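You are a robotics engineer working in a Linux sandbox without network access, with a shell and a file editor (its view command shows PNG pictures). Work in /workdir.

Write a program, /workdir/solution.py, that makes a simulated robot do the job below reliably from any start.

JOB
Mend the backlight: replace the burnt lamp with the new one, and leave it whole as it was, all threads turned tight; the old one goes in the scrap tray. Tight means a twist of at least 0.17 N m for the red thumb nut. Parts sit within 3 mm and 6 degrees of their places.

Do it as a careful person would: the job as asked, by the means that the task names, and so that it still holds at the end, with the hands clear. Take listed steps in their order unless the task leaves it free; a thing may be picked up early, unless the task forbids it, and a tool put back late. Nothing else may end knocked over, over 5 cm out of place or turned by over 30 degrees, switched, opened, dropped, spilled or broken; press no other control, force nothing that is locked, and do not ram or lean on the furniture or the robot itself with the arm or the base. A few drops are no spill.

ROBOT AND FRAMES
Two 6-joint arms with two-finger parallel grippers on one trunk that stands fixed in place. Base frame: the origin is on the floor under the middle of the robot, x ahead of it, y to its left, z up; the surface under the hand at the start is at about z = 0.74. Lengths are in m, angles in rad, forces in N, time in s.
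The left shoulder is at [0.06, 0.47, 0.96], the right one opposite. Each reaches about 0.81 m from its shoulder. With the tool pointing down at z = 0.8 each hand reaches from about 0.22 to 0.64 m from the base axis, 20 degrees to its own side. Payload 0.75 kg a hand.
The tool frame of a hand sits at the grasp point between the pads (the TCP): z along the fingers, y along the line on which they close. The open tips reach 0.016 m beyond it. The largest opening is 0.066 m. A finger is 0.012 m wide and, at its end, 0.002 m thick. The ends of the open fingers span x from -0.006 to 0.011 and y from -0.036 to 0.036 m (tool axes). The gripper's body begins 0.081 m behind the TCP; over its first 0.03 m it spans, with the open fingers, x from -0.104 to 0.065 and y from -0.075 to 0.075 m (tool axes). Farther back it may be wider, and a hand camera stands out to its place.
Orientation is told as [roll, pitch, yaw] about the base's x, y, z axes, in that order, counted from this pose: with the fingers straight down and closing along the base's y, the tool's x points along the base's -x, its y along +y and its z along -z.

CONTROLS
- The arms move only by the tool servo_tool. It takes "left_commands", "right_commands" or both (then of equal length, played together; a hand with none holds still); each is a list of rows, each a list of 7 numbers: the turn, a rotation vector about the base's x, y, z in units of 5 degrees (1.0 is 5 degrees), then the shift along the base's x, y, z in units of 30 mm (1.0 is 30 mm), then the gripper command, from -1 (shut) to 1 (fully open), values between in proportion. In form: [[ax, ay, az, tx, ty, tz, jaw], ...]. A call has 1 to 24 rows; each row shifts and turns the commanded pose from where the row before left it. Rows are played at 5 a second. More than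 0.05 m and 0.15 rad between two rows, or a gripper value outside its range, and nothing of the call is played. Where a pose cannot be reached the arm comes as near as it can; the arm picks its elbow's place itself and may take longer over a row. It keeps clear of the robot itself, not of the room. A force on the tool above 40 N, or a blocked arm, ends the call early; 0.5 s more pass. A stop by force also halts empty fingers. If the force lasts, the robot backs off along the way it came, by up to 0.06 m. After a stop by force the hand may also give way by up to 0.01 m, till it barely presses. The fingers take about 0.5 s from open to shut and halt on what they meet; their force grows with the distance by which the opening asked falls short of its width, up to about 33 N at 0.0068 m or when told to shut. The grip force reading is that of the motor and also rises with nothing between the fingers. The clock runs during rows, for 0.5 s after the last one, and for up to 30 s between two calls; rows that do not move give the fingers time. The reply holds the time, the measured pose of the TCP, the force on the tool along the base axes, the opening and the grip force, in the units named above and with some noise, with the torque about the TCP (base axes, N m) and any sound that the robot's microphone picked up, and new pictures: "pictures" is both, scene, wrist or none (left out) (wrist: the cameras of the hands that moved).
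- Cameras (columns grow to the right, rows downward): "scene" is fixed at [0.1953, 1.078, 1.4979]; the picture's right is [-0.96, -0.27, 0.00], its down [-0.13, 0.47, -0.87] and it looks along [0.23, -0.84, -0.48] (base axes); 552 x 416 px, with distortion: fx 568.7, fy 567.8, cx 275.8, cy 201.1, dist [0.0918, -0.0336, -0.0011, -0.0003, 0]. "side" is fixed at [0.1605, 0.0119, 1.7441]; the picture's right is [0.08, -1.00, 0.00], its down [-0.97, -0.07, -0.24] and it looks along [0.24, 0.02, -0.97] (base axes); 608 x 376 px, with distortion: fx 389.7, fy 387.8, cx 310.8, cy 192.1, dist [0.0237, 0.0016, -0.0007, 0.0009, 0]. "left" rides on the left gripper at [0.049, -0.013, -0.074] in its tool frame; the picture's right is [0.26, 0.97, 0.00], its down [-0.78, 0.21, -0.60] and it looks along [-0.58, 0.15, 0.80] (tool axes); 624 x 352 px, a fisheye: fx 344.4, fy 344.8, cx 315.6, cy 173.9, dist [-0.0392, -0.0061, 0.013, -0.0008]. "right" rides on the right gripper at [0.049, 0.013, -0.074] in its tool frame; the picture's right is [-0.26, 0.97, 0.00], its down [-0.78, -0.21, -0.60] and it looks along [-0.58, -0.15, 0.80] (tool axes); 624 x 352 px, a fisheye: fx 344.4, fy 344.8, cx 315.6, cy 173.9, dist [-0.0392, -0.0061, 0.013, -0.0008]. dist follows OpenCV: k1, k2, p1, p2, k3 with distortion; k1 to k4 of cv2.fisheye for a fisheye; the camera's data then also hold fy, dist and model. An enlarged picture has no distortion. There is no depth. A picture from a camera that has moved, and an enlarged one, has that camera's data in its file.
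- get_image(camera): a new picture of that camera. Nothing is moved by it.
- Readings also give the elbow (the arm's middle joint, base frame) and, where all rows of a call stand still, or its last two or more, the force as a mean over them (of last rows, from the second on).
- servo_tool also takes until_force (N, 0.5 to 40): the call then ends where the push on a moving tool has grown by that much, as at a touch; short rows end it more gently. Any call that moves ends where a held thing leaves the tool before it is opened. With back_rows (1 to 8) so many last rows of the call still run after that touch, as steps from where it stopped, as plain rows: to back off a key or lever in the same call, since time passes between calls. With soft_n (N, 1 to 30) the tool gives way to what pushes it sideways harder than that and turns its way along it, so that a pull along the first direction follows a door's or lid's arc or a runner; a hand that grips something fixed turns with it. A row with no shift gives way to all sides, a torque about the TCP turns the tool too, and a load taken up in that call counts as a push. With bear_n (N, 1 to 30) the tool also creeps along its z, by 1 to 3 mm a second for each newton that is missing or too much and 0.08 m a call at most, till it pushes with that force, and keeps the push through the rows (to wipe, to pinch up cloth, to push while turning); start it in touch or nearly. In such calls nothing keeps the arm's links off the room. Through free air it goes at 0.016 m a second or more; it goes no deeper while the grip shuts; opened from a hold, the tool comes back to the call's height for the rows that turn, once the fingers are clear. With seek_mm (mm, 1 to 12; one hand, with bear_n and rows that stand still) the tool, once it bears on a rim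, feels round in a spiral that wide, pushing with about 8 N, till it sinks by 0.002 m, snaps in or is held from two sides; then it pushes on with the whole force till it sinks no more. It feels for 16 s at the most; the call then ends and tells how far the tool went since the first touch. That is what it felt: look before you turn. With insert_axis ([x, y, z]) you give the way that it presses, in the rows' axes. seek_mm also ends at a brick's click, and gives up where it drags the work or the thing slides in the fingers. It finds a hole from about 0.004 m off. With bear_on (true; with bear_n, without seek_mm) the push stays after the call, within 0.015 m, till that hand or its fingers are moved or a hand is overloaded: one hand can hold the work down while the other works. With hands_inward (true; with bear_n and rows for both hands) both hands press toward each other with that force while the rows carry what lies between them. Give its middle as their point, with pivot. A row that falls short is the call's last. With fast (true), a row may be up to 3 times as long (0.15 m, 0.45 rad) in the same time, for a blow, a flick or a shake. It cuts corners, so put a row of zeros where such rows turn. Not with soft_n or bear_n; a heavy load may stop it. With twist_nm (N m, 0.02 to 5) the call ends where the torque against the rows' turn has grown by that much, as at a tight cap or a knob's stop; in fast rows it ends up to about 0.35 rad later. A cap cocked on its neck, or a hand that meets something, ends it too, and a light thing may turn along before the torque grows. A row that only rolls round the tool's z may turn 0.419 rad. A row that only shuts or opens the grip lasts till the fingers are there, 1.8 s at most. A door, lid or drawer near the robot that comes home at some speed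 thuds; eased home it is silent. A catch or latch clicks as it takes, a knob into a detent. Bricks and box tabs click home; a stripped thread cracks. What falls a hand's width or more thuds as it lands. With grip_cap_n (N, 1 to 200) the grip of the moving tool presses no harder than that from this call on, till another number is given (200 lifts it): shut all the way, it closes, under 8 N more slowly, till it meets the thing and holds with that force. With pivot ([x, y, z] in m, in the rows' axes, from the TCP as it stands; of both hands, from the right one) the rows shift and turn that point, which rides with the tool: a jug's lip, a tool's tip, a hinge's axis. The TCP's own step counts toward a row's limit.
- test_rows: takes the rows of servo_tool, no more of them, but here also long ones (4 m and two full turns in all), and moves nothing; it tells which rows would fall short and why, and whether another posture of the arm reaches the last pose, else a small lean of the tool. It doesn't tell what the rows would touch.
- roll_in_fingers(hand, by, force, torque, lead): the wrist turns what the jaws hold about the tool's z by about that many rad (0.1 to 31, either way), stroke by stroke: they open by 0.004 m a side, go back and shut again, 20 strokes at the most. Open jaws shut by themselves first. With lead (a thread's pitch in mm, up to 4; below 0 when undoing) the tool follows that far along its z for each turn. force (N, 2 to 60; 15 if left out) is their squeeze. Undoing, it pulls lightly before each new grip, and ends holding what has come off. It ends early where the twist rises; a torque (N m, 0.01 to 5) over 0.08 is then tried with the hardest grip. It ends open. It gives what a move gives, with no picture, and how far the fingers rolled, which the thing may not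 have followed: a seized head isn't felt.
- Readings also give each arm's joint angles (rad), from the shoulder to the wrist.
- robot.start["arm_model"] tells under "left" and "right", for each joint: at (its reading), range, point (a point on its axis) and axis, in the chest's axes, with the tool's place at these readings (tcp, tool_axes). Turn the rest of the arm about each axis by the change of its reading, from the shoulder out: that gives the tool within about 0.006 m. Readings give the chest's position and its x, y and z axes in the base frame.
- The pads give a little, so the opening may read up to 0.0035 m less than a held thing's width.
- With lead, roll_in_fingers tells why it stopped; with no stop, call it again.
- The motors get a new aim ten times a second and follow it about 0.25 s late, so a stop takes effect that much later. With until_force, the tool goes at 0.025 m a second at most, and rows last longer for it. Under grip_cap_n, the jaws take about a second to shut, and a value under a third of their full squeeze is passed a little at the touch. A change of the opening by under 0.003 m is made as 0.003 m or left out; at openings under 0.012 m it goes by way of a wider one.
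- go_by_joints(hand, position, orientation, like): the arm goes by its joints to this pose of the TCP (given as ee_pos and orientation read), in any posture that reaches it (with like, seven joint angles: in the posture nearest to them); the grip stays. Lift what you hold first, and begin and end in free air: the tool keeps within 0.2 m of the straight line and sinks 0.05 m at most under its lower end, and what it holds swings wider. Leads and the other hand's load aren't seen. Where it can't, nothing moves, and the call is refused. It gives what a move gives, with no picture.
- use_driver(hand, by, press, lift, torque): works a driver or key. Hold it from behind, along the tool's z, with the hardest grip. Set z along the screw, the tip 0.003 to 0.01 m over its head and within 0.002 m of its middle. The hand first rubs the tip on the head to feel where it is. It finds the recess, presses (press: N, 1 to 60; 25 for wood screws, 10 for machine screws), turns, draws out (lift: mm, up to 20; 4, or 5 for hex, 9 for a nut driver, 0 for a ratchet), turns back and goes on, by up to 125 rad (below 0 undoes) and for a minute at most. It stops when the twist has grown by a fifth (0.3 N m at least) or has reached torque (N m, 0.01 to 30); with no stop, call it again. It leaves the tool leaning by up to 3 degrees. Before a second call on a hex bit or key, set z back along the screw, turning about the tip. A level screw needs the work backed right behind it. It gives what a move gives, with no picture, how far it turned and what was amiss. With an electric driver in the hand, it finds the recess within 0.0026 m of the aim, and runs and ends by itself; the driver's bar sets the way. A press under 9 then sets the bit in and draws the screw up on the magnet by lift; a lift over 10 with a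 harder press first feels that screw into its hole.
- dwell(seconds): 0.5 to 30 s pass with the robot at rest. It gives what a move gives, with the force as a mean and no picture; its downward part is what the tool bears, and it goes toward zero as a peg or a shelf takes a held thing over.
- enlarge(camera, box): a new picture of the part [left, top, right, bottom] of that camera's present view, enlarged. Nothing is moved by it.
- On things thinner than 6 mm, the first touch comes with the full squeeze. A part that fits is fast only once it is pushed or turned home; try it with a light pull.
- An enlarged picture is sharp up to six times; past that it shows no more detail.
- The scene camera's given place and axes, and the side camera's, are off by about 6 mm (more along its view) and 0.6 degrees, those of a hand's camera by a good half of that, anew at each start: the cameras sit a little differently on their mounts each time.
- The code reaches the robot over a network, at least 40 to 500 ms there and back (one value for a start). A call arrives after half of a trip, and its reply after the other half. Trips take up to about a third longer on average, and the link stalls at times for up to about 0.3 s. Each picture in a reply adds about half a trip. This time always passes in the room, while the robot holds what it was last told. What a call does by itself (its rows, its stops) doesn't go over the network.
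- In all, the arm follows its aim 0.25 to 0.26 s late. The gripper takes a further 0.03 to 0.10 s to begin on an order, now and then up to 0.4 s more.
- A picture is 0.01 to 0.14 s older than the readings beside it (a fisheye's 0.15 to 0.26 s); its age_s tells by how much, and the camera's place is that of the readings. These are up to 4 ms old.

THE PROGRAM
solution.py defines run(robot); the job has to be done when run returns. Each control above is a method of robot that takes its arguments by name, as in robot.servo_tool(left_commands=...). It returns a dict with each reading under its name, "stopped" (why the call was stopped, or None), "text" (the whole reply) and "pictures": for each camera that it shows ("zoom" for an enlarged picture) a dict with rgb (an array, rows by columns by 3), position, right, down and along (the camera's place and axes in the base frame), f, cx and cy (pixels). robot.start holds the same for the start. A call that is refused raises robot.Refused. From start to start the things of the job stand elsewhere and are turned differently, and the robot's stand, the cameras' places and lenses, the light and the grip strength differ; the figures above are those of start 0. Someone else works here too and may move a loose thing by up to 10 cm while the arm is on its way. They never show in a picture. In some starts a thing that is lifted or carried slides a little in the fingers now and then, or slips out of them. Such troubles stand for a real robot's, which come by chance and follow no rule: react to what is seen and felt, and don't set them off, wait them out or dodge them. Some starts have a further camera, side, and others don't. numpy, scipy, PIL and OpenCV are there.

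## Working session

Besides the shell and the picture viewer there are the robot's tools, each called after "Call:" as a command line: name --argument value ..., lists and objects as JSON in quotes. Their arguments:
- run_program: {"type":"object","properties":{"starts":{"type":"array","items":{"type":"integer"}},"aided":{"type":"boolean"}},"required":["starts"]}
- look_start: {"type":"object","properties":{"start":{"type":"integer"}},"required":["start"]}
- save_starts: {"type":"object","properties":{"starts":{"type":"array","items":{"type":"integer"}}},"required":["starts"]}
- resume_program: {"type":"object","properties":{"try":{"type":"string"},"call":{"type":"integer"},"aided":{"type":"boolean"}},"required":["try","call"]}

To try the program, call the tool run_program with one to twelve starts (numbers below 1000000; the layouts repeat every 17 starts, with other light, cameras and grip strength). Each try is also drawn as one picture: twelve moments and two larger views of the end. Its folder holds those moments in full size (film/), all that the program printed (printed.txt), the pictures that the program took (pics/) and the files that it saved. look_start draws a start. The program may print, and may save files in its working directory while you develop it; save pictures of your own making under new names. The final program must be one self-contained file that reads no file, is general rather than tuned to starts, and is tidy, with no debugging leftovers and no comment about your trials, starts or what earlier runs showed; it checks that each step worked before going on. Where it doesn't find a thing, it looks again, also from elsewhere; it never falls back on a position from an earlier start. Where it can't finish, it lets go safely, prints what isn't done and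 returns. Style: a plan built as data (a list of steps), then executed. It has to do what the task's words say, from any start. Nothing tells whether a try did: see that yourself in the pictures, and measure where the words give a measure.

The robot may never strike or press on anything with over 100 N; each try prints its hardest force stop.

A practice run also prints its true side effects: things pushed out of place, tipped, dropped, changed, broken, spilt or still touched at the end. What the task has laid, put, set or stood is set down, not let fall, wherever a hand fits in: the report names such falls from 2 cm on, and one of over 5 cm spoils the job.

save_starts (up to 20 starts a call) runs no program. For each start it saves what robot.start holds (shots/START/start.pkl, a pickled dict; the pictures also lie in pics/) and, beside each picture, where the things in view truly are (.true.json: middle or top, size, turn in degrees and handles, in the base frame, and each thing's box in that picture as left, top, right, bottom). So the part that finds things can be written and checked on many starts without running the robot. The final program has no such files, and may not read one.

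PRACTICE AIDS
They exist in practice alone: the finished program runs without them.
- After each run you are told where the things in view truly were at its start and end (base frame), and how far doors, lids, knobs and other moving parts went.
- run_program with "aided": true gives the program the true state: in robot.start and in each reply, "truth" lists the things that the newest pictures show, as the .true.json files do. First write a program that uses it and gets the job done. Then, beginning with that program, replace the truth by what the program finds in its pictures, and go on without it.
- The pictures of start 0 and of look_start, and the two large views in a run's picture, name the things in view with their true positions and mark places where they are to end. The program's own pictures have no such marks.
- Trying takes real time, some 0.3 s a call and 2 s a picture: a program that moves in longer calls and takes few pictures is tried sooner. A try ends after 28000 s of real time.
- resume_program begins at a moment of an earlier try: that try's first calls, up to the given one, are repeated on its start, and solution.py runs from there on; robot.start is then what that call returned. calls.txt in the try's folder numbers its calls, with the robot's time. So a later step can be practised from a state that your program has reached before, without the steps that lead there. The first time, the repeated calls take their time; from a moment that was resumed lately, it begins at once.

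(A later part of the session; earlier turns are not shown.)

```bash
cd /workdir; cat dev/p1_geom.py dev/p2_vis.py dev/p3_arm.py
```

```text
import cv2
import numpy as np
from scipy.spatial.transform import Rotation


class Failed(Exception):
    """A step could not be done."""


class Stopped(Failed):
    """The robot ended a move early."""


# ---------------------------------------------------------------- poses

def rotmat(v):
    return cv2.Rodrigues(np.asarray(v, float))[0]


def rotvec(R):
    return Rotation.from_matrix(R[:3, :3]).as_rotvec()


def pose(p=(0, 0, 0), R=None):
    T = np.eye(4)
    T[:3, 3] = p
    if R is not None:
        T[:3, :3] = R[:3, :3]
    return T


def shift(x=0.0, y=0.0, z=0.0):
    return pose((x, y, z))


def turn(x=0.0, y=0.0, z=0.0):
    return pose(R=rotmat((x, y, z)))


def level(p, yaw):
    return pose(p, rotmat((0, 0, yaw)))


def twist(x):
    return pose(x[:3], rotmat(x[3:]))


def untwist(T):
    return np.r_[T[:3, 3], rotvec(T)]


def inv(T):
    return pose(-T[:3, :3].T @ T[:3, 3], T[:3, :3].T)


def apply(T, P):
    return np.asarray(P, float) @ T[:3, :3].T + T[:3, 3]


def adjoint(T):
    """Maps a small motion given in the frame T into the frame that T is given in."""
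    R = T[:3, :3]
    return np.block([[R, np.cross(T[:3, 3], R.T).T], [np.zeros((3, 3)), R]])


def gap(T, goal):
    """Shift and turn, in the outer axes, that take T to the goal."""
    return np.r_[goal[:3, 3] - T[:3, 3], rotvec(goal[:3, :3] @ T[:3, :3].T)]


def yaw_of(T):
    return np.arctan2(T[1, 0] - T[0, 1], T[0, 0] + T[1, 1])


def tilt_of(T):
    return np.arccos(np.clip(T[2, 2], -1, 1))


def wrap(angle, period=2 * np.pi):
    return (angle + period / 2) % period - period / 2


def norm(v):
    return float(np.linalg.norm(v))


def spread(xy, z, tilt, yaw):
    """Covariance of a pose in its own frame."""
    return np.diag(np.square([xy, xy, z, tilt, tilt, yaw]))


DOWN = pose(R=np.diag([-1.0, 1.0, -1.0]))


# ---------------------------------------------------------------- pictures

CUES = {  # from the logarithms of red, green and blue: greater on the thing than beside it
    "warm": lambda r, g, b: r - b,
    "red": lambda r, g, b: 1.5 * (r - g),
    "tan": lambda r, g, b: 2.4 * (r - g) - 0.8 * (g - b),
    "light": lambda r, g, b: 1.5 * g,
    "dark": lambda r, g, b: -g,
    "slate": lambda r, g, b: 1.5 * (r - b) - g,
}


def sample(image, uv):
    flat = uv.reshape(len(uv), -1, 2).astype(np.float32)
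    out = cv2.remap(image, flat[..., 0], flat[..., 1], cv2.INTER_LINEAR, borderMode=cv2.BORDER_REPLICATE)
    return out.reshape(uv.shape[:-1] + image.shape[2:])


class View:
    """An undistorted picture with its camera."""

    def __init__(self, picture):
        self.rgb = picture["rgb"].astype(np.float32)
        self.f = picture["f"]
        self.centre = np.array([picture["cx"], picture["cy"]])
        axes = np.column_stack([picture[k] for k in ("right", "down", "along")])
        self.camera = pose(picture["position"], Rotation.from_matrix(axes).as_matrix())
        self.doubt = spread(0.008, 0.012, 0.012, 0.012)
        self.free = np.ones(self.rgb.shape[:2], np.uint8)
        self.logs = np.log(cv2.GaussianBlur(self.rgb, (0, 0), 0.8) + 12)

    def project(self, P):
        return P[..., :2] / np.maximum(P[..., 2:], 1e-4) * self.f + self.centre

    def cue(self, name):
        return CUES[name](*cv2.split(self.logs))

    def sees(self, uv):
        inside = (uv > 4).all(-1) & (uv < np.array(self.free.shape[::-1]) - 5).all(-1)
        inside[inside] = self.free[uv[inside, 1].astype(int), uv[inside, 0].astype(int)] > 0
        return inside

    def fit(self, outline, place, doubt, rough=0.0):
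        """Fits a thing near a place in the room; the doubt is that of the place, in the thing's own frame."""
        guess = inv(self.camera) @ place
        fit = Fit(self, outline, guess, self.doubt + adjoint(guess) @ doubt @ adjoint(guess).T, rough)
        fit.place = self.camera @ fit.seen
        return fit

    def mask_out(self, P, margin=4):
        """Leaves the outline of these points (camera frame) out of all fits."""
        hull = cv2.convexHull(np.clip(self.project(P), -2e4, 2e4).astype(np.int32))
        cv2.fillConvexPoly(self.free, hull, 0)
        cv2.polylines(self.free, [hull], True, 0, 2 * margin)


# An outline is a list of (cue, points, tangents, outward normals) in the thing's frame.

def line_edge(cue, a, b, outward, step=0.002):
    a, b = np.array(a, float), np.array(b, float)
    n = max(2, int(norm(b - a) / step))
    P = a + ((np.arange(n) + 0.5) / n)[:, None] * (b - a)
    return cue, P, np.tile((b - a) / norm(b - a), (n, 1)), np.tile(np.array(outward, float), (n, 1))


def silhouette(P, outward, low, high, bevel, eye):
    """Moves points of a plan to where the bevelled wall over them ends, as seen from the eye."""
    corners = np.array([(-bevel, high), (0, high - bevel), (0, low + bevel), (-bevel, low)])
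    Q = P * [1, 1, 0] + corners[:, None, :1] * outward + corners[:, None, 1:] * [0, 0, 1]
    out = ((Q - eye) * outward).sum(2) / np.maximum(eye[2] - Q[..., 2], 1e-3)
    return Q[out.argmax(0), np.arange(len(P))]


def box_edges(cue, half, low, high, eye, bevel=0.0, hole=False, walls=True, centre=(0, 0), step=0.0025):
    """Outline of an upright block, or of a window; without walls, only where its top ends it."""
    edges = []
    for axis in (0, 1):
        for side in (-1, 1):
            along, outward = np.zeros((2, 3))
            along[1 - axis], outward[axis] = half[1 - axis] - 0.001 - bevel, -side if hole else side
            mid = np.r_[centre, 0] + side * half[axis] * np.abs(outward)
            if walls or (eye - mid) @ outward < 0:
                mid = silhouette(mid[None], outward[None], low, high, bevel, eye)[0]
                edges.append(line_edge(cue, mid - along, mid + along, outward, step))
    return edges


def round_edge(cue, centre, radius, low, high, eye, bevel=0.0, hole=False, n=40):
    """Outline of an upright cylinder, or of a bore."""
    a = (np.arange(n) + 0.5) * 2 * np.pi / n
    radial = np.column_stack([np.cos(a), np.sin(a), np.zeros(n)])
    outward = -radial if hole else radial
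    P = silhouette(np.r_[centre, 0] + radius * radial, outward, low, high, bevel, eye)
    return cue, P, np.cross([0, 0, 1], radial), outward


def unhidden(edges, eye, blocks):
    """Drops the points that blocks, given as (low corner, high corner), hide from the eye."""
    kept = []
    for cue, P, tangent, outward in edges:
        seen = np.ones(len(P), bool)
        for Q in (P, P + 0.001 * outward):
            ray = np.where(np.abs(eye - Q) < 1e-9, 1e-9, eye - Q)
            for low, high in blocks:
                a, b = (np.add(low, 3e-4) - Q) / ray, (np.subtract(high, 3e-4) - Q) / ray
                enter, leave = np.minimum(a, b).max(1), np.maximum(a, b).min(1)
                seen &= ~((enter < leave) & (leave > 0) & (enter < 1))
        kept.append((cue, P[seen], tangent[seen], outward[seen]))
    return kept


class Fit:
    """Fits an outline to a picture. `seen` is the thing's pose in the camera's frame."""

    def __init__(self, view, outline, guess, doubt, rough=0.0):
        self.view, self.outline, self.guess, self.doubt = view, outline, guess, doubt
        self.seen, self.left, self.share, self.count = guess, doubt, 0.0, 0
        self.cues = {}
        if not self._lay_out():
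            return
        J = self._slopes()
        reach = 3 * np.sqrt(np.einsum("ij,jk,ik->i", J, doubt, J).mean())
        if reach > 9:
            self._search(min(reach, 90))
        slack = rough * view.f / max(guess[2, 3], 0.05)
        for span in (10, 7, 5, 3, 3):
            if span < reach + 3 and self._lay_out():
                self._solve(*self._find_edges(span + slack), span / 2.5 + 2 * slack)
        if self._lay_out():
            target, weight = self._find_edges(3 + slack)
            miss = ((target - self.uv) * self.normal).sum(1)
            self.hits = (np.abs(miss) < 1.2 + slack) & (weight > 0.3)
            self.share, self.count = self.hits.mean(), int(self.hits.sum())

    def good(self, share=0.55, count=25):
        return self.share >= share and self.count >= count

    def _lay_out(self):
        """Projects the outline; keeps the points that the picture shows."""
        view, T = self.view, self.seen
        edges = self.outline(inv(T)[:3, 3])
        names = np.concatenate([[e[0]] * len(e[1]) for e in edges])
        P, tangent, outward = (np.vstack([e[i] for e in edges]) for i in (1, 2, 3))
        uv = view.project(apply(T, P))
        along = view.project(apply(T, P + 1e-4 * tangent)) - uv
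        normal = along[:, ::-1] * [1, -1] / (np.linalg.norm(along, axis=1, keepdims=True) + 1e-12)
        normal *= np.sign(((view.project(apply(T, P + 1e-4 * outward)) - uv) * normal).sum(1, keepdims=True))
        keep = view.sees(uv) & (apply(T, P)[:, 2] > 0.015)
        self.names, self.P, self.uv, self.normal = names[keep], P[keep], uv[keep], normal[keep]
        for name in set(self.names) - set(self.cues):
            self.cues[name] = view.cue(name)
        return keep.sum() >= 8

    def _slopes(self):
        """How far each edge point moves along its normal per small motion of the thing."""
        Q = apply(self.seen, self.P)
        g = self.view.f / Q[:, 2:] * np.column_stack([self.normal, -(self.normal * Q[:, :2]).sum(1) / Q[:, 2]])
        return np.hstack([g, np.cross(Q, g)])

    def _search(self, reach):
        """Slides, turns and scales the outline over the blurred picture."""
        steps = np.arange(-reach, reach + 1, 3.0)
        slides = np.stack(np.meshgrid(steps, steps), -1).reshape(-1, 2)
        free = cv2.erode(self.view.free, np.ones((7, 7), np.uint8))[..., None]
        slopes = {name: np.dstack(np.gradient(cv2.GaussianBlur(image, (0, 0), 3))[::-1]) * free
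                  for name, image in self.cues.items()}
        pick = np.arange(len(self.P)) % (1 + len(self.P) // 160) == 0
        middle, best = self.uv.mean(0), (-np.inf,)
        turns = np.linspace(-1, 1, 7) * min(0.14, 3 * np.sqrt(np.trace(self.doubt[3:, 3:]) / 2))
        for angle in turns:
            for scale in (0.94, 1.0, 1.06) if reach > 25 else (1.0,):
                moved = scale * (self.uv - middle) @ rotmat((0, 0, angle))[:2, :2].T + middle
                score = -0.02 * np.square(slides / reach).sum(1) * pick.sum() / 10
                for name, slope in slopes.items():
                    k = pick & (self.names == name)
                    if k.any():
                        fall = -(sample(slope, moved[k] + slides[:, None]) * self.normal[k]).sum(2)
                        score = score + np.clip(fall, -0.03, 0.07).sum(1)
                if score.max() > best[0]:
                    best = score.max(), moved + slides[score.argmax()]
        self._solve(best[1], np.ones(len(self.P)), 30, noise=1.0)

    def _find_edges(self, span):
        steps = np.arange(-span - 1, span + 1.01, 0.5)
        sideways = np.arange(-2, 3)[:, None] * (self.normal[:, ::-1] * [1, -1])[:, None, None]
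        grid = self.uv[:, None, None] + steps[:, None, None] * self.normal[:, None, None] + sideways
        profile = np.zeros(grid.shape[:2])
        for name, image in self.cues.items():
            if (self.names == name).any():
                profile[self.names == name] = sample(image, grid[self.names == name]).mean(2)
        fall, at = profile[:, :-4] - profile[:, 4:], steps[2:-2]
        best = (np.minimum(fall, 0.5) + 0.1 * fall - 0.1 * (at / span) ** 2).argmax(1)
        offset, strength = at[best], fall[np.arange(len(best)), best]
        if span <= 3:
            colour = sample(self.view.rgb, grid).mean(2)
            change = np.square(colour[:, 2:] - colour[:, :-2]).sum(2) * (np.abs(steps[1:-1] - offset[:, None]) < 1.6)
            offset = (change * steps[1:-1]).sum(1) / (change.sum(1) + 1e-9)
        return self.uv + offset[:, None] * self.normal, np.clip(strength / 0.2 - 0.25, 0, 1)

    def _solve(self, target, weight, scale, noise=None):
        prior = np.linalg.inv(self.doubt)
        noise = noise or 1.0 + scale / 2  # px; neighbours share their errors
        for _ in range(5):
            miss = ((target - self.view.project(apply(self.seen, self.P))) * self.normal).sum(1)
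            w = weight / (1 + (miss / scale) ** 2) ** 2 / noise ** 2
            J = self._slopes()
            self.left = np.linalg.inv(J.T @ (J * w[:, None]) + prior)
            step = self.left @ (J.T @ (w * miss) + prior @ untwist(self.guess @ inv(self.seen)))
            self.seen = twist(step) @ self.seen


# ---------------------------------------------------------------- arms

JOINTS = [0, 1, 3, 4, 5, 6]
MOUNT = {"left": twist([0.04858, -0.01287, -0.07398, -0.5438, -0.4185, 1.2640]),
         "right": twist([0.04858, 0.01287, -0.07398, -0.4482, -0.5824, 1.7590])}
PLAY = np.array([0.003, 0.014, 0.004, 0.0015, 0.002, 0.006])  # rad that a command runs ahead of its joint
SAG = np.array([0.0, -0.02, -0.008, 0.0, 0.0, 0.0])  # rad between command and joint under the arm's weight
TIP = 0.016  # fingertips beyond the TCP
PAD = 0.003  # middle of the fingertips along the tool's x
OPEN = 0.066
FINGER_LINES = 1e-3 * np.array([[[0.0, -0.2, 15.8], [6.5, -0.1, 16.0], [0, -1, 1]],
                                [[-2.9, 0.3, 10.8], [-13.3, 3.2, -17.8], [-1, -1, 0]],
                                [[9.4, 3.4, 12.2], [13.0, 11.2, -5.6], [1, 1, 1]]])
FINGER_HULL = 1e-3 * np.array([[-1.5, -0.3, 16], [9, -0.3, 16], [9, 2, 16], [-1.5, 2, 16], [-22, 5, -42],
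                               [24, 5, -42], [20, 27, -40], [-20, 27, -40], [14, 30, -18], [14, 42, -30]])
BOX_WIDE, BOX_NEAR, BOX_TIPS = [70, 0, 554, 352], [130, 20, 490, 230], [205, 30, 425, 200]


class Arm:
    """One arm: its kinematics, what its camera has taught about their errors, and its moves."""

    def __init__(self, robot, side):
        self.robot, self.side = robot, side
        model, chest = robot.start["arm_model"][side], np.array(robot.start["chest position"])
        self.home = np.array(model["at"])[JOINTS]
        self.limits = np.array(model["range"])[JOINTS]
        self.points = np.array(model["point"])[JOINTS] + chest
        self.axes = np.array(model["axis"])[JOINTS]
        self.axes /= np.linalg.norm(self.axes, axis=1, keepdims=True)
        axes = Rotation.from_matrix(np.array(model["tool_axes"]).T).as_matrix()
        self.home_tool = pose(np.array(model["tcp"]) + chest, axes)
        # errors: six joint offsets, the shoulder's place, the camera's seat, two wrist joints' give
        self.errors = np.zeros(17)
        self.doubt = np.diag(np.square([0.05] + [0.025] * 5 + [0.025, 0.025, 0.015] + [0.0035] * 3 + [0.006] * 3 + [0.05] * 2))
        self.q = self.home
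        self._read(robot.start)
        self.sag, self.command, self.opening = SAG, self.q, OPEN
        self.adrift, self.still, self.knows_seat = True, True, False  # adrift: the command is not known exactly
        self.held, self.hold = None, None  # the thing in the fingers, and its pose in the tool's frame

    # -- kinematics

    def _chain(self, q):
        T, points, axes = np.eye(4), [], []
        for point, axis, angle in zip(self.points, self.axes, q - self.home):
            points.append(apply(T, point))
            axes.append(T[:3, :3] @ axis)
            R = rotmat(axis * angle)
            T = T @ pose(point - R @ point, R)
        T = T @ self.home_tool
        return T, np.vstack([np.cross(axes, T[:3, 3] - points).T, np.transpose(axes)])

    def _true(self, q, errors):
        J = self._chain(q)[1]
        q = q + errors[:6] + np.r_[0, 0, 0, errors[15:] * J[2, 3:5], 0]
        T, J = self._chain(q)
        return pose(errors[6:9]) @ T, J

    def _seat(self, errors):
        return MOUNT[self.side] @ twist(errors[9:15])

    def solve(self, goal, q=None, true=True):
        """Joint readings that put the tool at the goal, or None."""
        q = np.array(self.q if q is None else q)
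        for _ in range(40):
            T, J = self._true(q, self.errors) if true else self._chain(q)
            miss = gap(T, goal)
            if np.abs(miss).max() < 2e-6:
                return q
            step = np.linalg.solve(J.T @ J + 1e-6 * np.eye(6), J.T @ miss)
            q += step * min(1.0, 0.4 / np.abs(step).max())
            q[2] = max(q[2], 0.22)
        return None

    @property
    def tool(self):
        return self._true(self.q, self.errors)[0]

    @property
    def seat(self):
        return self._seat(self.errors)

    # -- readings and pictures

    def _read(self, reply):
        side = self.side
        self.reply = reply
        self.width = reply[side + "_gripper_width"]
        self.force = np.array(reply[side + "_ft_force"])
        q = np.array(reply[side + "_joint angles"])[JOINTS]
        R = Rotation.from_euler("xyz", reply[side + "_orientation"]).as_matrix() @ DOWN[:3, :3]
        self._refine(q, pose(reply[side + "_ee_pos"], R), 6e-4)

    def _refine(self, q, tool, turn_noise):
        """Blends the coarse joint readings with the finer reading of the tool's pose."""
        T, J = self._chain(q)
        w = 1 / np.square([1e-4] * 3 + [turn_noise] * 3)
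        self.q = q + np.linalg.solve(J.T @ (J * w[:, None]) + np.eye(6) / 1e-3 ** 2, J.T @ (w * gap(T, tool)))

    def look(self, box=BOX_NEAR):
        if not self.still:
            self.rest()
        view = View(self.robot.enlarge(camera=self.side, box=box)["pictures"]["zoom"])
        self._refine(self.q, view.camera @ inv(MOUNT[self.side]), 1e-4)
        view.camera = self.tool @ self.seat
        view.slopes = self._slopes(lambda errors: self._true(self.q, errors)[0] @ self._seat(errors))
        J = adjoint(inv(view.camera) @ pose(self.tool[:3, 3])) @ self._chain(self.q)[1]
        view.doubt = view.slopes @ self.doubt @ view.slopes.T + J @ J.T * 8e-4 ** 2 + spread(2e-4, 2e-4, 1e-3, 1e-3)
        for side in (-1, 1):
            view.mask_out(apply(inv(self.seat), (FINGER_HULL + [0, self.width / 2, 0]) * [1, side, 1]))
        return view

    def _slopes(self, camera):
        back = inv(camera(self.errors))
        return np.transpose([untwist(back @ camera(self.errors + step)) / 1e-5 for step in 1e-5 * np.eye(17)])

    def learn(self, slopes, fit):
        """Learns the arm's errors from how far a fit lies from its guess."""
        gain = self.doubt @ slopes.T @ np.linalg.inv(fit.doubt)
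        self.errors = self.errors + gain @ untwist(fit.guess @ inv(fit.seen))
        self.doubt = self.doubt - gain @ (fit.doubt - fit.left) @ gain.T

    def learn_seat(self):
        """Finds how the camera sits on its mount from the outline of the open fingers."""
        def fingers(eye):
            lines = FINGER_LINES + np.outer([1, 1, 0], [0, self.width / 2, 0])
            return [line_edge("dark", *line * [1, side, 1], 0.001) for side in (-1, 1) for line in lines]
        view = self.look()
        view.free = np.ones_like(view.free)
        slopes = self._slopes(self._seat)
        fit = Fit(view, fingers, inv(self.seat), slopes @ self.doubt @ slopes.T + spread(1e-4, 1e-4, 2e-4, 2e-4))
        self.knows_seat = fit.good(0.85)
        if self.knows_seat:
            self.learn(slopes, fit)

    def loosen(self):
        """Allows for a new landmark, whose place is known only roughly."""
        self.doubt = self.doubt + np.diag(np.square([0.006] + [0.002] * 5 + [0.003] * 3 + [0] * 8))

    def in_hand(self, view, doubt):
        """Fits the held thing, takes over its pose in the fingers, and masks it out of the view."""
        thing, guess = self.held, inv(self.seat) @ self.hold
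        tilt = min(20 * doubt, 0.06)
        doubt = np.diag(np.square([doubt, 0.0006, doubt, 0.01, tilt, 0.01]))
        if thing.round:  # its picture does not tell its depth
            doubt = spread(0.001, 1e-5, 1e-5, 1e-5)
        fit = Fit(view, thing.outline, guess, adjoint(guess) @ doubt @ adjoint(guess).T, thing.rough)
        if fit.good(0.6):
            self.hold = self.seat @ fit.seen
        view.mask_out(apply(inv(self.seat) @ self.hold, thing.corners()), 6)
        return fit

    def reach(self, point):
        return norm(point[:2] - self.points[1][:2] - self.errors[6:8])

    def heading(self, point):
        towards = point - self.points[1]
        return np.arctan2(towards[1], towards[0])

    def overlook(self, point, distance, yaw, pitch=0.0):
        """A pose that shows the point in the clear part of the picture; the hand leans out if it must."""
        camera, heading = self.seat[:3, 3], self.heading(point)
        ray = np.array([-0.32, -6 * camera[1], 0.945])
        for lean in np.arange(0, 0.9, 0.07):
            R = level((0, 0, 0), heading) @ turn(y=-lean) @ turn(z=yaw - heading) @ turn(y=pitch) @ DOWN
            goal = pose(point - R[:3, :3] @ (camera + distance * ray), R)
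            if self.posture(goal, 0.7) is not None:
                return goal
        return None

    # -- moves

    def _load(self, q):
        """How hard the arm's weight bears on each joint, against a middling posture."""
        return np.array([1, (self.reach(self._chain(q)[0][:3, 3]) / 0.49) ** 2, 1, 1, 1, 1])

    def _hold(self, q):
        """The command that would hold the joints there if they had no friction."""
        return q + self.sag * self._load(q)

    def wake(self, q):
        """Goes by the joints to these readings; from then on the command is known exactly."""
        self.command = self._hold(q)
        goal = self._chain(self.command)[0]
        angles = Rotation.from_matrix((goal @ DOWN)[:3, :3]).as_euler("xyz")
        self._read(self.robot.go_by_joints(hand=self.side, position=goal[:3, 3].tolist(), orientation=angles.tolist(),
                                           like=np.insert(self.command, 2, 0).tolist()))
        self.adrift, self.still = bool(self.reply["stopped"]), False

    def play(self, rows, **options):
        self.still = not np.any(rows)
        rows = [[float(v) for v in row] + [self.opening / OPEN * 2 - 1] for row in rows]
        for first in range(0, len(rows), 24):
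            self._read(self.robot.servo_tool(**{self.side + "_commands": rows[first:first + 24]}, **options))
            if self.reply["stopped"]:
                self.command, self.adrift = self._hold(self.q), True
                raise Stopped("the %s hand was stopped: %s" % (self.side, self.reply["stopped"]))

    def rest(self, rows=1, **options):
        self.play(np.zeros((rows, 6)), **options)

    def jaws(self, opening, **options):
        self.opening = min(opening, OPEN)
        self.rest(3, **options)

    def drive(self, commands, **options):
        """Takes the command through these joint angles, one set a row."""
        rows = []
        for command in commands:
            step = gap(self._chain(self.command)[0], self._chain(command)[0])
            longest = 0.145 if (command - self.command)[:5].any() else 0.41
            parts = int(max(norm(step[:3]) / 0.048, norm(step[3:]) / longest)) + 1
            rows += [np.r_[step[3:] / np.radians(5), step[:3] / 0.03] / parts] * parts
            self.command = command
        self.play(rows, **options)

    def follow(self, path, free=True, **options):
        """Drives through joint readings, taking up each joint's play as it sets off."""
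        lead = np.clip((self.command - self._hold(self.q)) / (PLAY * self._load(self.q)), -1, 1)
        last, run, commands = self.q, np.zeros(6), []
        for q in path:
            way = np.sign(q - last) * (np.abs(q - last) > 3e-4)
            run = np.where(way * run < 0, 0, run) + q - last
            lead, last = np.where(way != 0, way, lead), q
            commands.append(self._hold(q) + lead * PLAY * self._load(q))
        self.drive(commands, **options)
        if free:
            self.sag = self.sag - 0.1 * np.clip(self.q - last, -0.01, 0.01) * (np.abs(run) > 0.015)

    def glide(self, goal, speed=0.15, **options):
        """Takes the TCP to the goal in a straight line, easing in and out."""
        start, end = self.tool, self.posture(goal)
        if end is None:
            raise Failed("the %s hand cannot reach %s" % (self.side, goal[:3, 3].round(3)))
        length = norm(goal[:3, 3] - start[:3, 3])
        n = int(max(length / (0.2 * speed), np.abs(end - self.q).max() / min(0.13, 2 * speed)) * 1.2) + 1
        path = []
        for t in np.arange(1, n + 1) / n:
            t -= np.sin(2 * np.pi * t) / (8 * np.pi)
            q = self.q + t * (end - self.q)
            straight = self.solve(pose(start[:3, 3] + t * (goal - start)[:3, 3], self._true(q, self.errors)[0]), q)
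            path.append(q if straight is None else straight)
        self.follow(path, **options)

    def posture(self, goal, bend=0.42):
        """Joint readings for the goal with the elbow up and bent at least so far, or None."""
        heading = self.heading(goal[:3, 3])
        roll = wrap(yaw_of(goal @ DOWN) - heading)
        q = self.solve(goal, [heading * self.axes[0, 2], 0.6, 1.1, 0.0, 1.45, roll])
        if q is None or q[2] < bend or (q < self.limits[:, 0] + 0.04).any() or (q > self.limits[:, 1] - 0.04).any():
            return None
        return q

    def trim(self, goal):
        """One small correction that leaves the sticky shoulder where it is."""
        weights, moving = np.array([1, 1, 0.5, 0.05, 0.05, 0.06]), [0, 2, 3, 4, 5]
        J, step = self._chain(self.q)[1], np.zeros(6)
        step[moving] = np.linalg.lstsq(J[:, moving] * weights[:, None], gap(self.tool, goal) * weights, rcond=None)[0]
        lead = 0.5 * np.clip(self.command - self._hold(self.q), -PLAY, PLAY) * [1, 0, 1, 1, 1, 1]
        lead = np.where(np.abs(step) > 0.25 * PLAY, PLAY * np.sign(step), lead)
        self.drive([self._hold(self.q + step) + lead])

    def settle(self, goal, within, height=0.002, tries=10):
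        """Corrects until the readings put the tool at the goal; the demand eases with each try."""
        for done in range(tries):
            miss = gap(self.tool, goal)
            if norm(miss[:2]) < within * (1 + done / tries) and abs(miss[2]) < height and norm(miss[3:]) < 0.016:
                return True
            shoulder = np.linalg.solve(self._chain(self.q)[1], miss)[1]
            if abs(shoulder) > 0.014:
                self.glide(goal, 0.05)
            else:
                self.trim(goal)
        return False

    def nearest(self, goal):
        """The goal, drawn in toward the shoulder as far as need be."""
        inward = rotmat((0, 0, self.heading(goal[:3, 3])))[:, 0]
        drawn = (pose(-pull * inward) @ goal for pull in np.arange(0, 0.2, 0.005))
        return next((T for T in drawn if self.posture(T, 0.55) is not None), goal)

    def rise(self, height, speed=0.08):
        """Goes straight up to that height, if it is below it."""
        if self.tool[2, 3] < height - 0.004:
            self.glide(self.nearest(shift(z=height - self.tool[2, 3]) @ self.tool), speed)

    def travel(self, goal, height, speed=0.15):
        """Goes to the goal and keeps above that height on the way."""
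        if norm(gap(self.tool, goal)[:2]) > 0.02 or norm(gap(self.tool, goal)[3:]) > 0.3:
            self.rise(height)
            if goal[2, 3] < height - 0.004:
                self.glide(self.nearest(shift(z=height - goal[2, 3]) @ goal), speed)
                speed = 0.08
        self.glide(self.nearest(goal), speed)

    def shove(self, goal):
        """Slides a gripped thing over the board; aims beyond the goal by as much as it lags."""
        self.glide(goal, 0.04, free=False)
        for _ in range(8):
            miss = gap(self.tool, goal) * [1, 1, 0, 0, 0, 1]
            if norm(miss[:2]) < 0.001 and abs(miss[5]) < 0.008:
                break
            self.nudge(miss * min(0.7, 0.004 / (norm(miss[:2]) + 1e-9)))

    def press(self, goal, beyond):
        """Goes down gently and aims beyond the goal; tells how far above the goal it came to rest."""
        self.glide(shift(z=-beyond) @ goal, 0.02, free=False)
        return self.tool[2, 3] - goal[2, 3]

    def relax(self):
        """Puts the command in the middle of the play, so that the arm neither creeps nor pushes."""
        self.drive([self._hold(self.q)])

    def roll(self, to, **options):
        """Rolls the last joint to that reading."""
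        angles = np.linspace(self.command[5], to, int(abs(to - self.command[5]) / 0.4) + 2)[1:]
        self.drive([np.r_[self.command[:5], angle] for angle in angles], **options)

    def nudge(self, step, **options):
        """Shifts and turns the command a little, without regard to the play."""
        self.drive([self.command + np.linalg.solve(self._chain(self.command)[1], step)], **options)
```

```bash
cd /workdir; cat dev/p4_shapes.py
```

```text
# ---------------------------------------------------------------- the parts (x along a part, z up from its foot)

BASE, BASE_TOP = (0.095, 0.045), 0.016
STUD, STUD_TOP, PIN = 0.068, 0.075, 0.036
PLATE, WINDOW, PILE = (0.080, 0.028), (0.050, 0.022), 0.048  # the pile: reflector, diffuser, pane and frame
PILE_TOP = BASE_TOP + PILE
LAMP, LAMP_TOP = (0.043, 0.017), 0.010
NUT, NUT_TOP = (0.012, 0.012), 0.014
TRAY, TRAY_TOP, TRAY_FLOOR = (0.075, 0.055), 0.025, 0.004
RAILS, RAIL_TOP = (0.140, 0.045), 0.008
SPARE = 0.007  # between an open finger and the part


def block(half, low, high, x=0.0):
    return (x - half[0], -half[1], low), (x + half[0], half[1], high)


def frame_edges(top, eye, others=()):
    """Outline of the wooden frame whose top face lies at that height."""
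    (a, b), (c, d), low, high = PLATE, np.add(WINDOW, 0.001), top - 0.012, top - 0.001
    bars = [((-a, -b, low), (a, -d, high)), ((-a, d, low), (a, b, high)),
            ((-a, -b, low), (-c, b, high)), ((c, -b, low), (a, b, high))]
    edges = box_edges("warm", PLATE, low - 0.0005, top, eye, 0.00075)
    edges += box_edges("warm", np.subtract(WINDOW, 0.00007), low - 0.001, top, eye, 0.0017, hole=True)
    return unhidden(edges, eye, bars + list(others))


def base_edges(eye, others=()):
    return unhidden(box_edges("slate", np.subtract(BASE, 0.0002), 0, BASE_TOP, eye, 0.0012, walls=False), eye, others)


def whole_outline(eye):
    nuts = [block((0.013, 0.013), PILE_TOP, PILE_TOP + 0.02, x) for x in (-STUD, STUD)]
    return frame_edges(PILE_TOP, eye, nuts) + base_edges(eye, nuts + [block(PLATE, BASE_TOP, PILE_TOP)])


def pile_outline(eye):
    return frame_edges(PILE, eye)


def bare_outline(eye):
    pins = [round_edge("warm", (x, 0), 0.0016, BASE_TOP - 0.001, BASE_TOP + 0.0063, eye, 0.0008, n=16) for x in (-PIN, PIN)]
    return base_edges(eye) + pins


def lamp_edges(eye, burnt):
    half = np.subtract(LAMP, 0.0002)
    edges = box_edges("tan", half, 0, LAMP_TOP, eye) if burnt else box_edges("light", half, LAMP_TOP, LAMP_TOP, eye)
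    edges += [round_edge("light", (x, 0), 0.0025, LAMP_TOP, LAMP_TOP, eye, hole=True, n=16) for x in (-PIN, PIN)]
    if norm(eye) < 0.22:
        for diode in [(0.012 * i, 0.009 * j) for i in range(-2, 3) for j in (-1, 0, 1) if abs(i) == 2 or not burnt]:
            edges += box_edges("dark" if burnt else "warm", (0.0025, 0.0025), 0.0107, 0.0111, eye, centre=diode)
    return edges


def new_outline(eye):
    return lamp_edges(eye, False)


def burnt_outline(eye):
    return lamp_edges(eye, True)


def nut_outline(eye):
    """The far part of the nut's rim; its near wall mirrors the room."""
    cue, P, tangent, outward = round_edge("red", (0, 0), 0.01183, 0.0129, 0.0129, eye, n=120)
    far = outward @ eye < 0.25 * norm(eye[:2])
    return [(cue, P[far], tangent[far], outward[far])]


def tray_outline(eye):
    return box_edges("warm", TRAY, 0, TRAY_TOP, eye, 0.001, walls=False, step=0.004)


def rails_outline(eye):
    return [edge for y in (-RAILS[1], RAILS[1])
            for edge in box_edges("warm", (RAILS[0], 0.004), 0, RAIL_TOP, eye, centre=(0, y), step=0.005)]


# Where a part may be, from the logarithms of red, green and blue on a map seen from above.

MAP_STEP = 0.0015
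MAP = np.dstack(np.meshgrid(np.arange(0.17, 0.68, MAP_STEP), np.arange(-0.62, 0.62, MAP_STEP)))


def disc(size):
    return cv2.getStructuringElement(cv2.MORPH_ELLIPSE, (int(size / MAP_STEP) | 1,) * 2)


def brown(r, g, b):
    return [(r - g > low) & (r - g < 0.75) & (g - b > 0.1) & (g - b < r - g + 0.4) for low in (0.06, 0.15)]


def red(r, g, b):
    return [(r - g > low) & (g - b < 0.6 * (r - g)) for low in (0.55, 0.8)]


def yellow(r, g, b):
    return [(r - g < 0.35) & (g - b > r - g + low) & (r - g > -0.12) for low in (0.2, 0.35)]


def bright(r, g, b):
    return [(r > r.max() - less) & (r - g < 0.25) for less in (0.08, 0.16, 0.28, 0.45)]


def dark(r, g, b):
    return [g < g.max() - less for less in (0.6, 0.9, 1.2)]


def wooden(r, g, b):
    return [(cv2.morphologyEx(r - b, cv2.MORPH_TOPHAT, disc(0.025)) > 0.18) & (r - g < 0.3)]


class Thing:
    """A part of the kit: how it looks, how it is gripped and where it was last seen."""

    def __init__(self, name, outline, colour, half, top, grip=0.003, seat=None, patch=None, offsets=(0,)):
        self.name, self.outline, self.colour, self.half, self.top = name, outline, colour, half, top
        self.grip, self.seat = grip, seat  # the fingertips over its foot; its place on the backlight's base
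        self.patch, self.offsets = patch or half, offsets  # its coloured patch, and its middle from there
        self.round = half == NUT
        self.rough = 0.0003 if self.round else 0.0
        self.spins = np.arange(0, 2 * np.pi, np.pi / 6 if self.round else np.pi)
        self.blocks = [(np.eye(4), half, top)]  # what a hand must keep clear of
        self.place, self.mounted, self.lost = None, False, False

    def level(self):
        return level(self.place[:3, 3], yaw_of(self.place))

    def corners(self):
        return [(x * self.half[0], y * self.half[1], z) for x in (-1, 1) for y in (-1, 1) for z in (0, self.top)]

    def bodies(self, place):
        return [(place @ offset, half, top) for offset, half, top in self.blocks]

    def fit(self, view, place, doubt=0.003, height=0.002):
        yaw = 0.0 if self.round else min(10 * doubt, 0.08)
        return view.fit(self.outline, level(place[:3, 3], yaw_of(place)), spread(doubt, height, 0.004, yaw), self.rough)

    def guesses(self, view, floor):
        """Places of the patches that have the thing's colour and size, the likeliest first."""
        uv = view.project(apply(inv(view.camera), np.dstack([MAP, np.full(MAP.shape[:2], floor + self.top)])))
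        shown, found, places = view.sees(uv), [], []
        for mask in self.colour(*cv2.split(sample(view.logs, uv) * shown[..., None])):
            mask = cv2.morphologyEx((mask & shown).astype(np.uint8), cv2.MORPH_CLOSE, disc(0.007))
            for contour in cv2.findContours(mask, cv2.RETR_LIST, cv2.CHAIN_APPROX_SIMPLE)[0]:
                middle, size, angle = cv2.minAreaRect(contour)
                yaw = np.radians(angle) + (size[0] < size[1]) * np.pi / 2
                misfit = np.abs(np.log((np.sort(size)[::-1] * MAP_STEP / 2 + 0.004) / np.add(self.patch, 0.004))).max()
                place = level(np.r_[MAP[0, 0] + np.multiply(middle, MAP_STEP), floor], yaw)
                found += [(misfit, place @ shift(y=y)) for y in self.offsets if misfit < 0.35]
        for _, place in sorted(found, key=lambda entry: entry[0]):
            if all(norm((place - other)[:2, 3]) > 0.006 for other in places):
                places.append(place)
        return places[:6]

    def search(self, view, floor, others=()):
        """The best fit anywhere in the picture, apart from the other things; or None."""
        fits = [self.fit(view, self.fit(view, place, 0.005).place, 0.002) for place in self.guesses(view, floor)]
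        fits = [fit for fit in fits if fit.good(0.75) and not any(other.covers(fit.place) for other in others)
                and abs(fit.place[2, 3] - floor) < 0.01 + np.sqrt(view.doubt[2, 2])]
        return max(fits, key=lambda fit: fit.share, default=None)

    def covers(self, place):
        return self.place is not None and (np.abs((inv(self.place) @ place)[:2, 3]) < self.half).all()

    def take_place(self, place):
        """Takes over a fitted place, turned end for end if that keeps its former heading."""
        flip = self.place is not None and abs(wrap(yaw_of(place) - yaw_of(self.place))) > np.pi / 2
        self.place, self.lost = place @ turn(z=np.pi * flip), False


def gaps(points, yaw, half, body, body_half):
    """Gaps between a rectangle, put at each of these points, and a body's rectangle."""
    A, B = rotmat((0, 0, yaw))[:2, :2], rotmat((0, 0, yaw_of(body)))[:2, :2]
    axes = np.hstack([A, B])
    return (np.abs((points - body[:2, 3]) @ axes) - np.abs(axes.T @ A) @ half - np.abs(axes.T @ B) @ body_half).max(-1)


def room(thing, points, yaw, bodies):
    """The least gap that the thing, with open fingers round it, would leave to these bodies."""
    least = np.ones(len(points))
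    for body, half, top in bodies:
        least = np.minimum(least, gaps(points, yaw, thing.half, body, half))
        over = min(top - thing.grip, 0.05)
        if over > -0.003:
            hand = 0.008 + 0.3 * over, min(thing.half[1] + SPARE, OPEN / 2) + 0.004 + 0.85 * over
            least = np.minimum(least, gaps(points, yaw, hand, body, half))
    return least
```

```bash
cd /workdir; cat dev/dbg.py dev/dbg2.py; echo ------; cat dev/e19.py; echo ------; cat dev/e20.py; echo -----; cat dev/lib.py; cat rep.py
```

```text
import pickle
np.set_printoptions(precision=4, suppress=True, linewidth=200)
LOG=[]
def mm(v): return (np.asarray(v)*1000).round(1).tolist()
def dg(v): return np.degrees(v).round(2).tolist()
def draw(fit,name):
    im=fit.view.rgb[...,::-1].astype(np.uint8).copy(); im[fit.view.free==0,0]=90
    if hasattr(fit,'hits') and len(fit.hits)==len(fit.uv):
        for u,g in zip(fit.uv,fit.hits): cv2.circle(im,tuple(int(round(x)) for x in u),1,(0,255,0) if g else (0,0,255),-1)
    cv2.imwrite(name+'.png',im)
def keep(view,name,**k):
    cv2.imwrite(name+'.png',view.rgb[...,::-1].astype(np.uint8)); LOG.append(dict(name=name,f=view.f,c=view.centre,camera=view.camera,doubt=view.doubt,**k))
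def dump(): pickle.dump(LOG,open('log.pkl','wb'))
def brief(r):
    return ' | '.join(l for l in r['text'].split('\n') if not any(l.startswith(k) for k in ('chest','left_elbow','right_elbow')) and 'joints allow' not in l and 'joint angles' not in l and not l.startswith(OTHER[0]))
OTHER=['right_']
def state(arms): return repr({a.side:(a.errors.tolist(),a.doubt.tolist(),a.opening) for a in arms})
def at(p,yaw=0,roll=0,pitch=0): return pose(p)@turn(z=np.radians(yaw))@turn(y=np.radians(pitch))@turn(x=np.radians(roll))@DOWN
class Spy:
    def __init__(s,robot,n=0): s.r=robot; s.start=robot.start; s.Refused=robot.Refused; s.calls=[]; s.n=n
    def __getattr__(s,n):
        def f(**k):
            r=getattr(s.r,n)(**k); s.n+=1; s.calls.append((n,k,{a:b for a,b in r.items() if a!='pictures'})); return r
        return f
    def dump(s): pickle.dump(({a:b for a,b in s.start.items() if a!='pictures'},s.calls),open('calls.pkl','wb'))
    def truth(s):
        return {t['name']+str(i):t['centre']+[t['yaw'],t['tilt']] for i,t in enumerate(s.calls[-1][2].get('truth',[])) if 'centre' in t and 'tilt' in t}
def save(robot,tag,arms,**more):
    A={a.side:{k:(v if k!='reply' else {x:y for x,y in v.items() if x!='pictures'}) for k,v in a.__dict__.items() if k!='robot'} for a in arms}
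    pickle.dump(dict(n=robot.n,arms=A,**more),open('state_%s.pkl'%tag,'wb')); print('saved',tag,'at call',robot.n)
def restore(robot):
    import base64
    S=pickle.loads(base64.b64decode(STATE)); robot=Spy(robot,S['n']); arms=[]
    for side in ('left','right'):
        a=Arm.__new__(Arm); a.__dict__.update(S['arms'][side]); a.robot=robot; arms.append(a)
    return robot,arms[0],arms[1],S

# ---- development harness
import traceback,base64,sys
STATE=None; STOP_AT=None; VERBOSE=1; TRIES=3
FITS=[]
_Fit_init=Fit.__init__
def _fi(s,view,outline,*a,**k):
    _Fit_init(s,view,outline,*a,**k); FITS.append(s); del FITS[:-6]
Fit.__init__=_fi
def P(T): return '(%.1f %.1f %.1f|%.1f t%.1f)'%(*(T[:3,3]*1000),np.degrees(yaw_of(T)),np.degrees(tilt_of(T)))
_sight=Job.sight
def _s(s,arm,thing,*a,**k):
    try: return _sight(s,arm,thing,*a,**k)
    finally:
        if VERBOSE>1 or FITS[-1].share<0.8: print('   #%d sight'%arm.robot.n,arm.side[0],thing.name,P(thing.place),round(FITS[-1].share,2),FITS[-1].count)
        if FITS[-1].share<0.8: draw(FITS[-1],'low_%d'%arm.robot.n)
Job.sight=_s
_ih=Arm.in_hand
def _i(s,view,doubt):
    h=s.hold; f=_ih(s,view,doubt)
    if VERBOSE>1 or f.share<0.7 or norm(untwist(inv(h)@s.hold)[:3])>0.0015: print('   #%d in hand'%s.robot.n,s.held.name,mm(untwist(inv(h)@s.hold)[:3]),dg(untwist(inv(h)@s.hold)[3:]),round(f.share,2),f.count,'w',s.width)
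    if f.share<0.7: draw(f,'hand_%d'%s.robot.n)
    return f
Arm.in_hand=_i
_look=Arm.look
def _l(s,*a,**k):
    v=_look(s,*a,**k); LOG.append(dict(name='pics/%03d_zoom'%s.robot.n,n=s.robot.n,side=s.side,f=v.f,c=v.centre,camera=v.camera,doubt=v.doubt,seat=s.seat,width=s.width,hold=s.hold,held=s.held and s.held.name)); return v
Arm.look=_l
_nh=Job.nut_height
def _n(s,*a):
    global VERBOSE
    V=VERBOSE; VERBOSE=min(V,1)
    try: h=_nh(s,*a)
    finally: VERBOSE=V
    if V: print('h%.1f'%(h*1000),end=' ')
    return h
Job.nut_height=_n
_pr=Arm.press
def _p(s,goal,beyond):
    m=gap(s.tool,goal); r=_pr(s,goal,beyond)
    if VERBOSE: print('   #%d press'%s.robot.n,s.held.name,'from',mm(m[:3]),'to',mm(gap(s.tool,goal)[:3]),dg(gap(s.tool,goal)[3:]),'F',s.force)
    return r
Arm.press=_p
def pack(job):
    names={id(t):k for k,t in job.__dict__.items() if isinstance(t,(Thing,Arm)) and k!='active'}
    def conv(v):
        if id(v) in names: return ('@obj',names[id(v)])
        if callable(v): return ('@fn',v.__name__)
        if isinstance(v,dict) and 'pictures' in v: return {x:y for x,y in v.items() if x not in('pictures','truth')}
        return v
    S={k:{a:conv(b) for a,b in t.__dict__.items() if a!='robot'} for k,t in job.__dict__.items() if isinstance(t,(Thing,Arm)) and k!='active'}
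    S['job']={a:conv(b) for a,b in job.__dict__.items() if a not in S and a!='things'}
    return S
def unpack(job,S):
    def conv(v):
        if isinstance(v,tuple) and len(v)==2 and isinstance(v[0],str): return getattr(job,v[1]) if v[0]=='@obj' else globals()[v[1]]
        return v
    for k,d in S.items():
        o=job if k=='job' else getattr(job,k)
        for a,b in d.items():
            if isinstance(o,Thing) and a in ('grip','spins','rough'): continue
            setattr(o,a,conv(b))
def truth(robot,*names):
    for c in robot.calls[::-1]:
        if c[2].get('truth'): return [(t['name'][:9],t['centre'],t.get('yaw'),t.get('tilt')) for t in c[2]['truth'] if 'centre' in t and any(n in t['name'] for n in names)]
def snap(job,tag,step):
    pickle.dump(dict(n=job.left.robot.n,step=step,S=pack(job),start={a:b for a,b in job.left.robot.start.items() if a not in('pictures','truth','text')}),open('state_%s.pkl'%tag,'wb'))
def run(robot):
    first=0
    if STATE:
        D=pickle.loads(base64.b64decode(STATE)); robot=Spy(robot,D['n']); robot.start=D['start']
        job=Job(robot); unpack(job,D['S']); first=D['step']
    else: robot=Spy(robot); job=Job(robot)
    try:
        if 'experiment' in globals(): return experiment(job)
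        for number,(what,step,*names) in list(enumerate(PLAN))[first:STOP_AT]:
            snap(job,number,number); print('== %d #%d %s'%(number,robot.n,what))
            for k in range(TRIES):
                try:
                    if k: job.recover()
                    step(job,*(getattr(job,n) for n in names)); break
                except (Failed,robot.Refused) as e:
                    print('  !! #%d'%robot.n,repr(e)[:300],'at',[(f.name,f.lineno) for f in traceback.extract_tb(sys.exc_info()[2])][1:])
                    if FITS: draw(FITS[-1],'fail_%d'%robot.n)
            else: print('GAVE UP'); job.let_go(); return
            if step is Job.lay_out: print('   home',P(job.home),'work',P(job.work),'shelf',P(job.shelf),'new',P(job.new.place),'tray',P(job.tray.place),'rails',P(job.rails.place))
        snap(job,'end',number+1); print('done #%d'%robot.n)
    finally: dump(); robot.dump()
------
def experiment(job):
    arm,pile,base=job.left,job.pile,job.base; robot=arm.robot
    job.use(arm)
    seat=lambda: base.place@pile.seat
    grip=job.choose_grip(arm,pile,seat())
    arm.travel(shift(z=0.064)@job.tool_for(arm,pile,seat(),inv(grip)),CRUISE); job.sight(arm,base); job.sight(arm,base)
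    job.pick(arm,pile,seat())
    B=base.place.copy()
    for dx,dy in ((0.07,0.06),(0.04,0.05)):
        job.carry(arm,shift(dx,dy)@seat(),0.07); v=job.check_hold(arm); f=base.fit(v,B,0.002); print('loaded',P(f.place),f.share,f.count); draw(f,'loaded%d'%(dx*100))
    job.carry(arm,seat(),0.066); snap(job,'hover',0)
    r=job.lower_on(arm,0.063,0.052,0.0,False); print(r); arm.look(); print(truth(robot,'base','white','blue','opal','wooden'))
    if r<0.055:
        for d in (0.04,0.028,0.016):
            goal=job.tool_for(arm,pile,seat(),arm.hold); r=arm.press(shift(z=d)@goal,0.0)
            if r>0.004: break
        else:
            arm.press(goal,0.004); job.release(arm); job.dress_base(True); job.sight(arm,base); print(truth(robot,'base','white','blue','opal','wooden','new'))
            pile.mounted=True; snap(job,'whole',0)
------
def experiment(job):
    global VERBOSE
    arm,base=job.left,job.base; robot=arm.robot; nut=job.near_nut
    job.use(arm); nut.place[2,3]=BOARD; print(truth(robot,'base','white','wooden','thumb'))
    seat=lambda: base.place@nut.seat
    job.pick(arm,nut,seat()); job.carry(arm,seat(),0.025); job.sight(arm,base,0.003,job.check_hold(arm)); job.carry(arm,seat(),0.014); VERBOSE=1
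    for k in range(7):
        r=job.lower_on(arm,0.014,THREAD,0.003,True); h=job.nut_height(nut,0.007); print('rest',mm(r),truth(robot,'thumb','base'))
        if k>=5 and r<0.0078: break
        arm.glide(shift(z=0.014-r)@arm.tool,0.03)
    arm.held=None; nut.mounted=True; arm.relax(); arm.jaws(0.038); h=job.nut_height(nut,THREAD)
    arm.roll(SWING); h=job.nut_height(nut,h); snap(job,'nut_on',0)
    for k in range(10):
        h=job.stroke(nut,h,-SWING)
        if h<0.0013: break
    print(truth(robot,'thumb','base')); snap(job,'nut_low',0)
-----
import pickle,numpy as np
exec(''.join(open('/workdir/dev/'+f).read() for f in ('p1_geom.py','p2_vis.py','p3_arm.py','p4_shapes.py','p5_job.py','dbg.py')))
class Fake:
    def __init__(s,start): s.start=start
def rd(r,side): return pose(r[side+'_ee_pos'],Rotation.from_euler('xyz',r[side+'_orientation']).as_matrix()@DOWN[:3,:3])
def views(run):
    out={}
    for l in pickle.load(open(run+'/log.pkl','rb')):
        v=View(dict(rgb=cv2.imread(run+'/'+l['name']+'.png')[...,::-1],f=l['f'],cx=l['c'][0],cy=l['c'][1],position=l['camera'][:3,3],right=l['camera'][:3,0],down=l['camera'][:3,1],along=l['camera'][:3,2]))
        v.doubt=l['doubt']; v.meta=l
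        if 'free' in l: v.free=l['free']
        out[l['name']]=v
    return out
def rect(v,place,half,z,res,grid=None):
    x=np.arange(-half[0],half[0],res); y=np.arange(half[1],-half[1],-res); X,Y=np.meshgrid(x,y)
    uv=v.project(apply(inv(v.camera)@place,np.dstack([X,Y,0*X+z]))); im=sample(v.rgb,uv)[...,::-1].astype(np.uint8).copy()
    if grid:
        for g in np.arange(-int(half[0]/grid),int(half[0]/grid)+1)*grid: u=int(round((g+half[0])/res)); cv2.line(im,(u,0),(u,12),(0,0,255)); cv2.putText(im,'%d'%round(g*1000),(u-6,22),0,0.3,(0,0,255))
        for g in np.arange(-int(half[1]/grid),int(half[1]/grid)+1)*grid: u=int(round((half[1]-g)/res)); cv2.line(im,(0,u),(12,u),(0,0,255)); cv2.putText(im,'%d'%round(g*1000),(14,u+3),0,0.3,(0,0,255))
    return im
def vw(run,n,cache={}):
    if run not in cache: cache[run]={l['n']:l for l in pickle.load(open(run+'/log.pkl','rb')) if 'n' in l}
    l=cache[run][n]
    import os
    Z=sorted((x for x in os.listdir(run+'/pics') if x.endswith('zoom.png')),key=lambda x:int(x.split('_')[0])); f=run+'/pics/'+Z[len(Z)-len(cache[run])+sorted(cache[run]).index(n)]
    v=View(dict(rgb=cv2.imread(f)[...,::-1],f=l['f'],cx=l['c'][0],cy=l['c'][1],position=l['camera'][:3,3],right=l['camera'][:3,0],down=l['camera'][:3,1],along=l['camera'][:3,2]))
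    v.doubt=l['doubt']; v.meta=l
    for side in (-1,1): v.mask_out(apply(inv(l['seat']),(FINGER_HULL+[0,l['width']/2,0])*[1,side,1]))
    return v
def crop(fit,r=130,k=600,gain=1.0):
    v=fit.view; c=fit.uv.mean(0); s=k/(2*r); M=np.array([[s,0,k/2-s*c[0]],[0,s,k/2-s*c[1]]]); im=cv2.warpAffine(np.clip(v.rgb[...,::-1]*gain,0,255).astype(np.uint8),M,(k,k),flags=cv2.INTER_CUBIC)
    for u,g in zip(fit.uv,fit.hits): cv2.circle(im,tuple(int(round(x)) for x in M@np.r_[u,1]),1,(0,255,0) if g else (255,255,0),-1)
    return im
def sheet(ims,cols,out='/tmp/m.png'):
    ims=list(ims)
    while len(ims)%cols: ims.append(ims[0]*0)
    cv2.imwrite(out,np.vstack([np.hstack(ims[i:i+cols]) for i in range(0,len(ims),cols)]))
def P(T): return '(%.1f %.1f %.1f|%.1f t%.1f)'%(*(T[:3,3]*1000),np.degrees(yaw_of(T)),np.degrees(tilt_of(T)))
class F:
    def __init__(s,p): s.p='/workdir/dev/'+p; s.s=open(s.p).read()
    def __call__(s,a,b):
        assert s.s.count(a)==1,(s.s.count(a),a)
        s.s=s.s.replace(a,b); open(s.p,'w').write(s.s)
    def between(s,a,b,new):
        i=s.s.index(a); j=s.s.index(b,i); s.s=s.s[:i]+new+s.s[j:]; open(s.p,'w').write(s.s)
```

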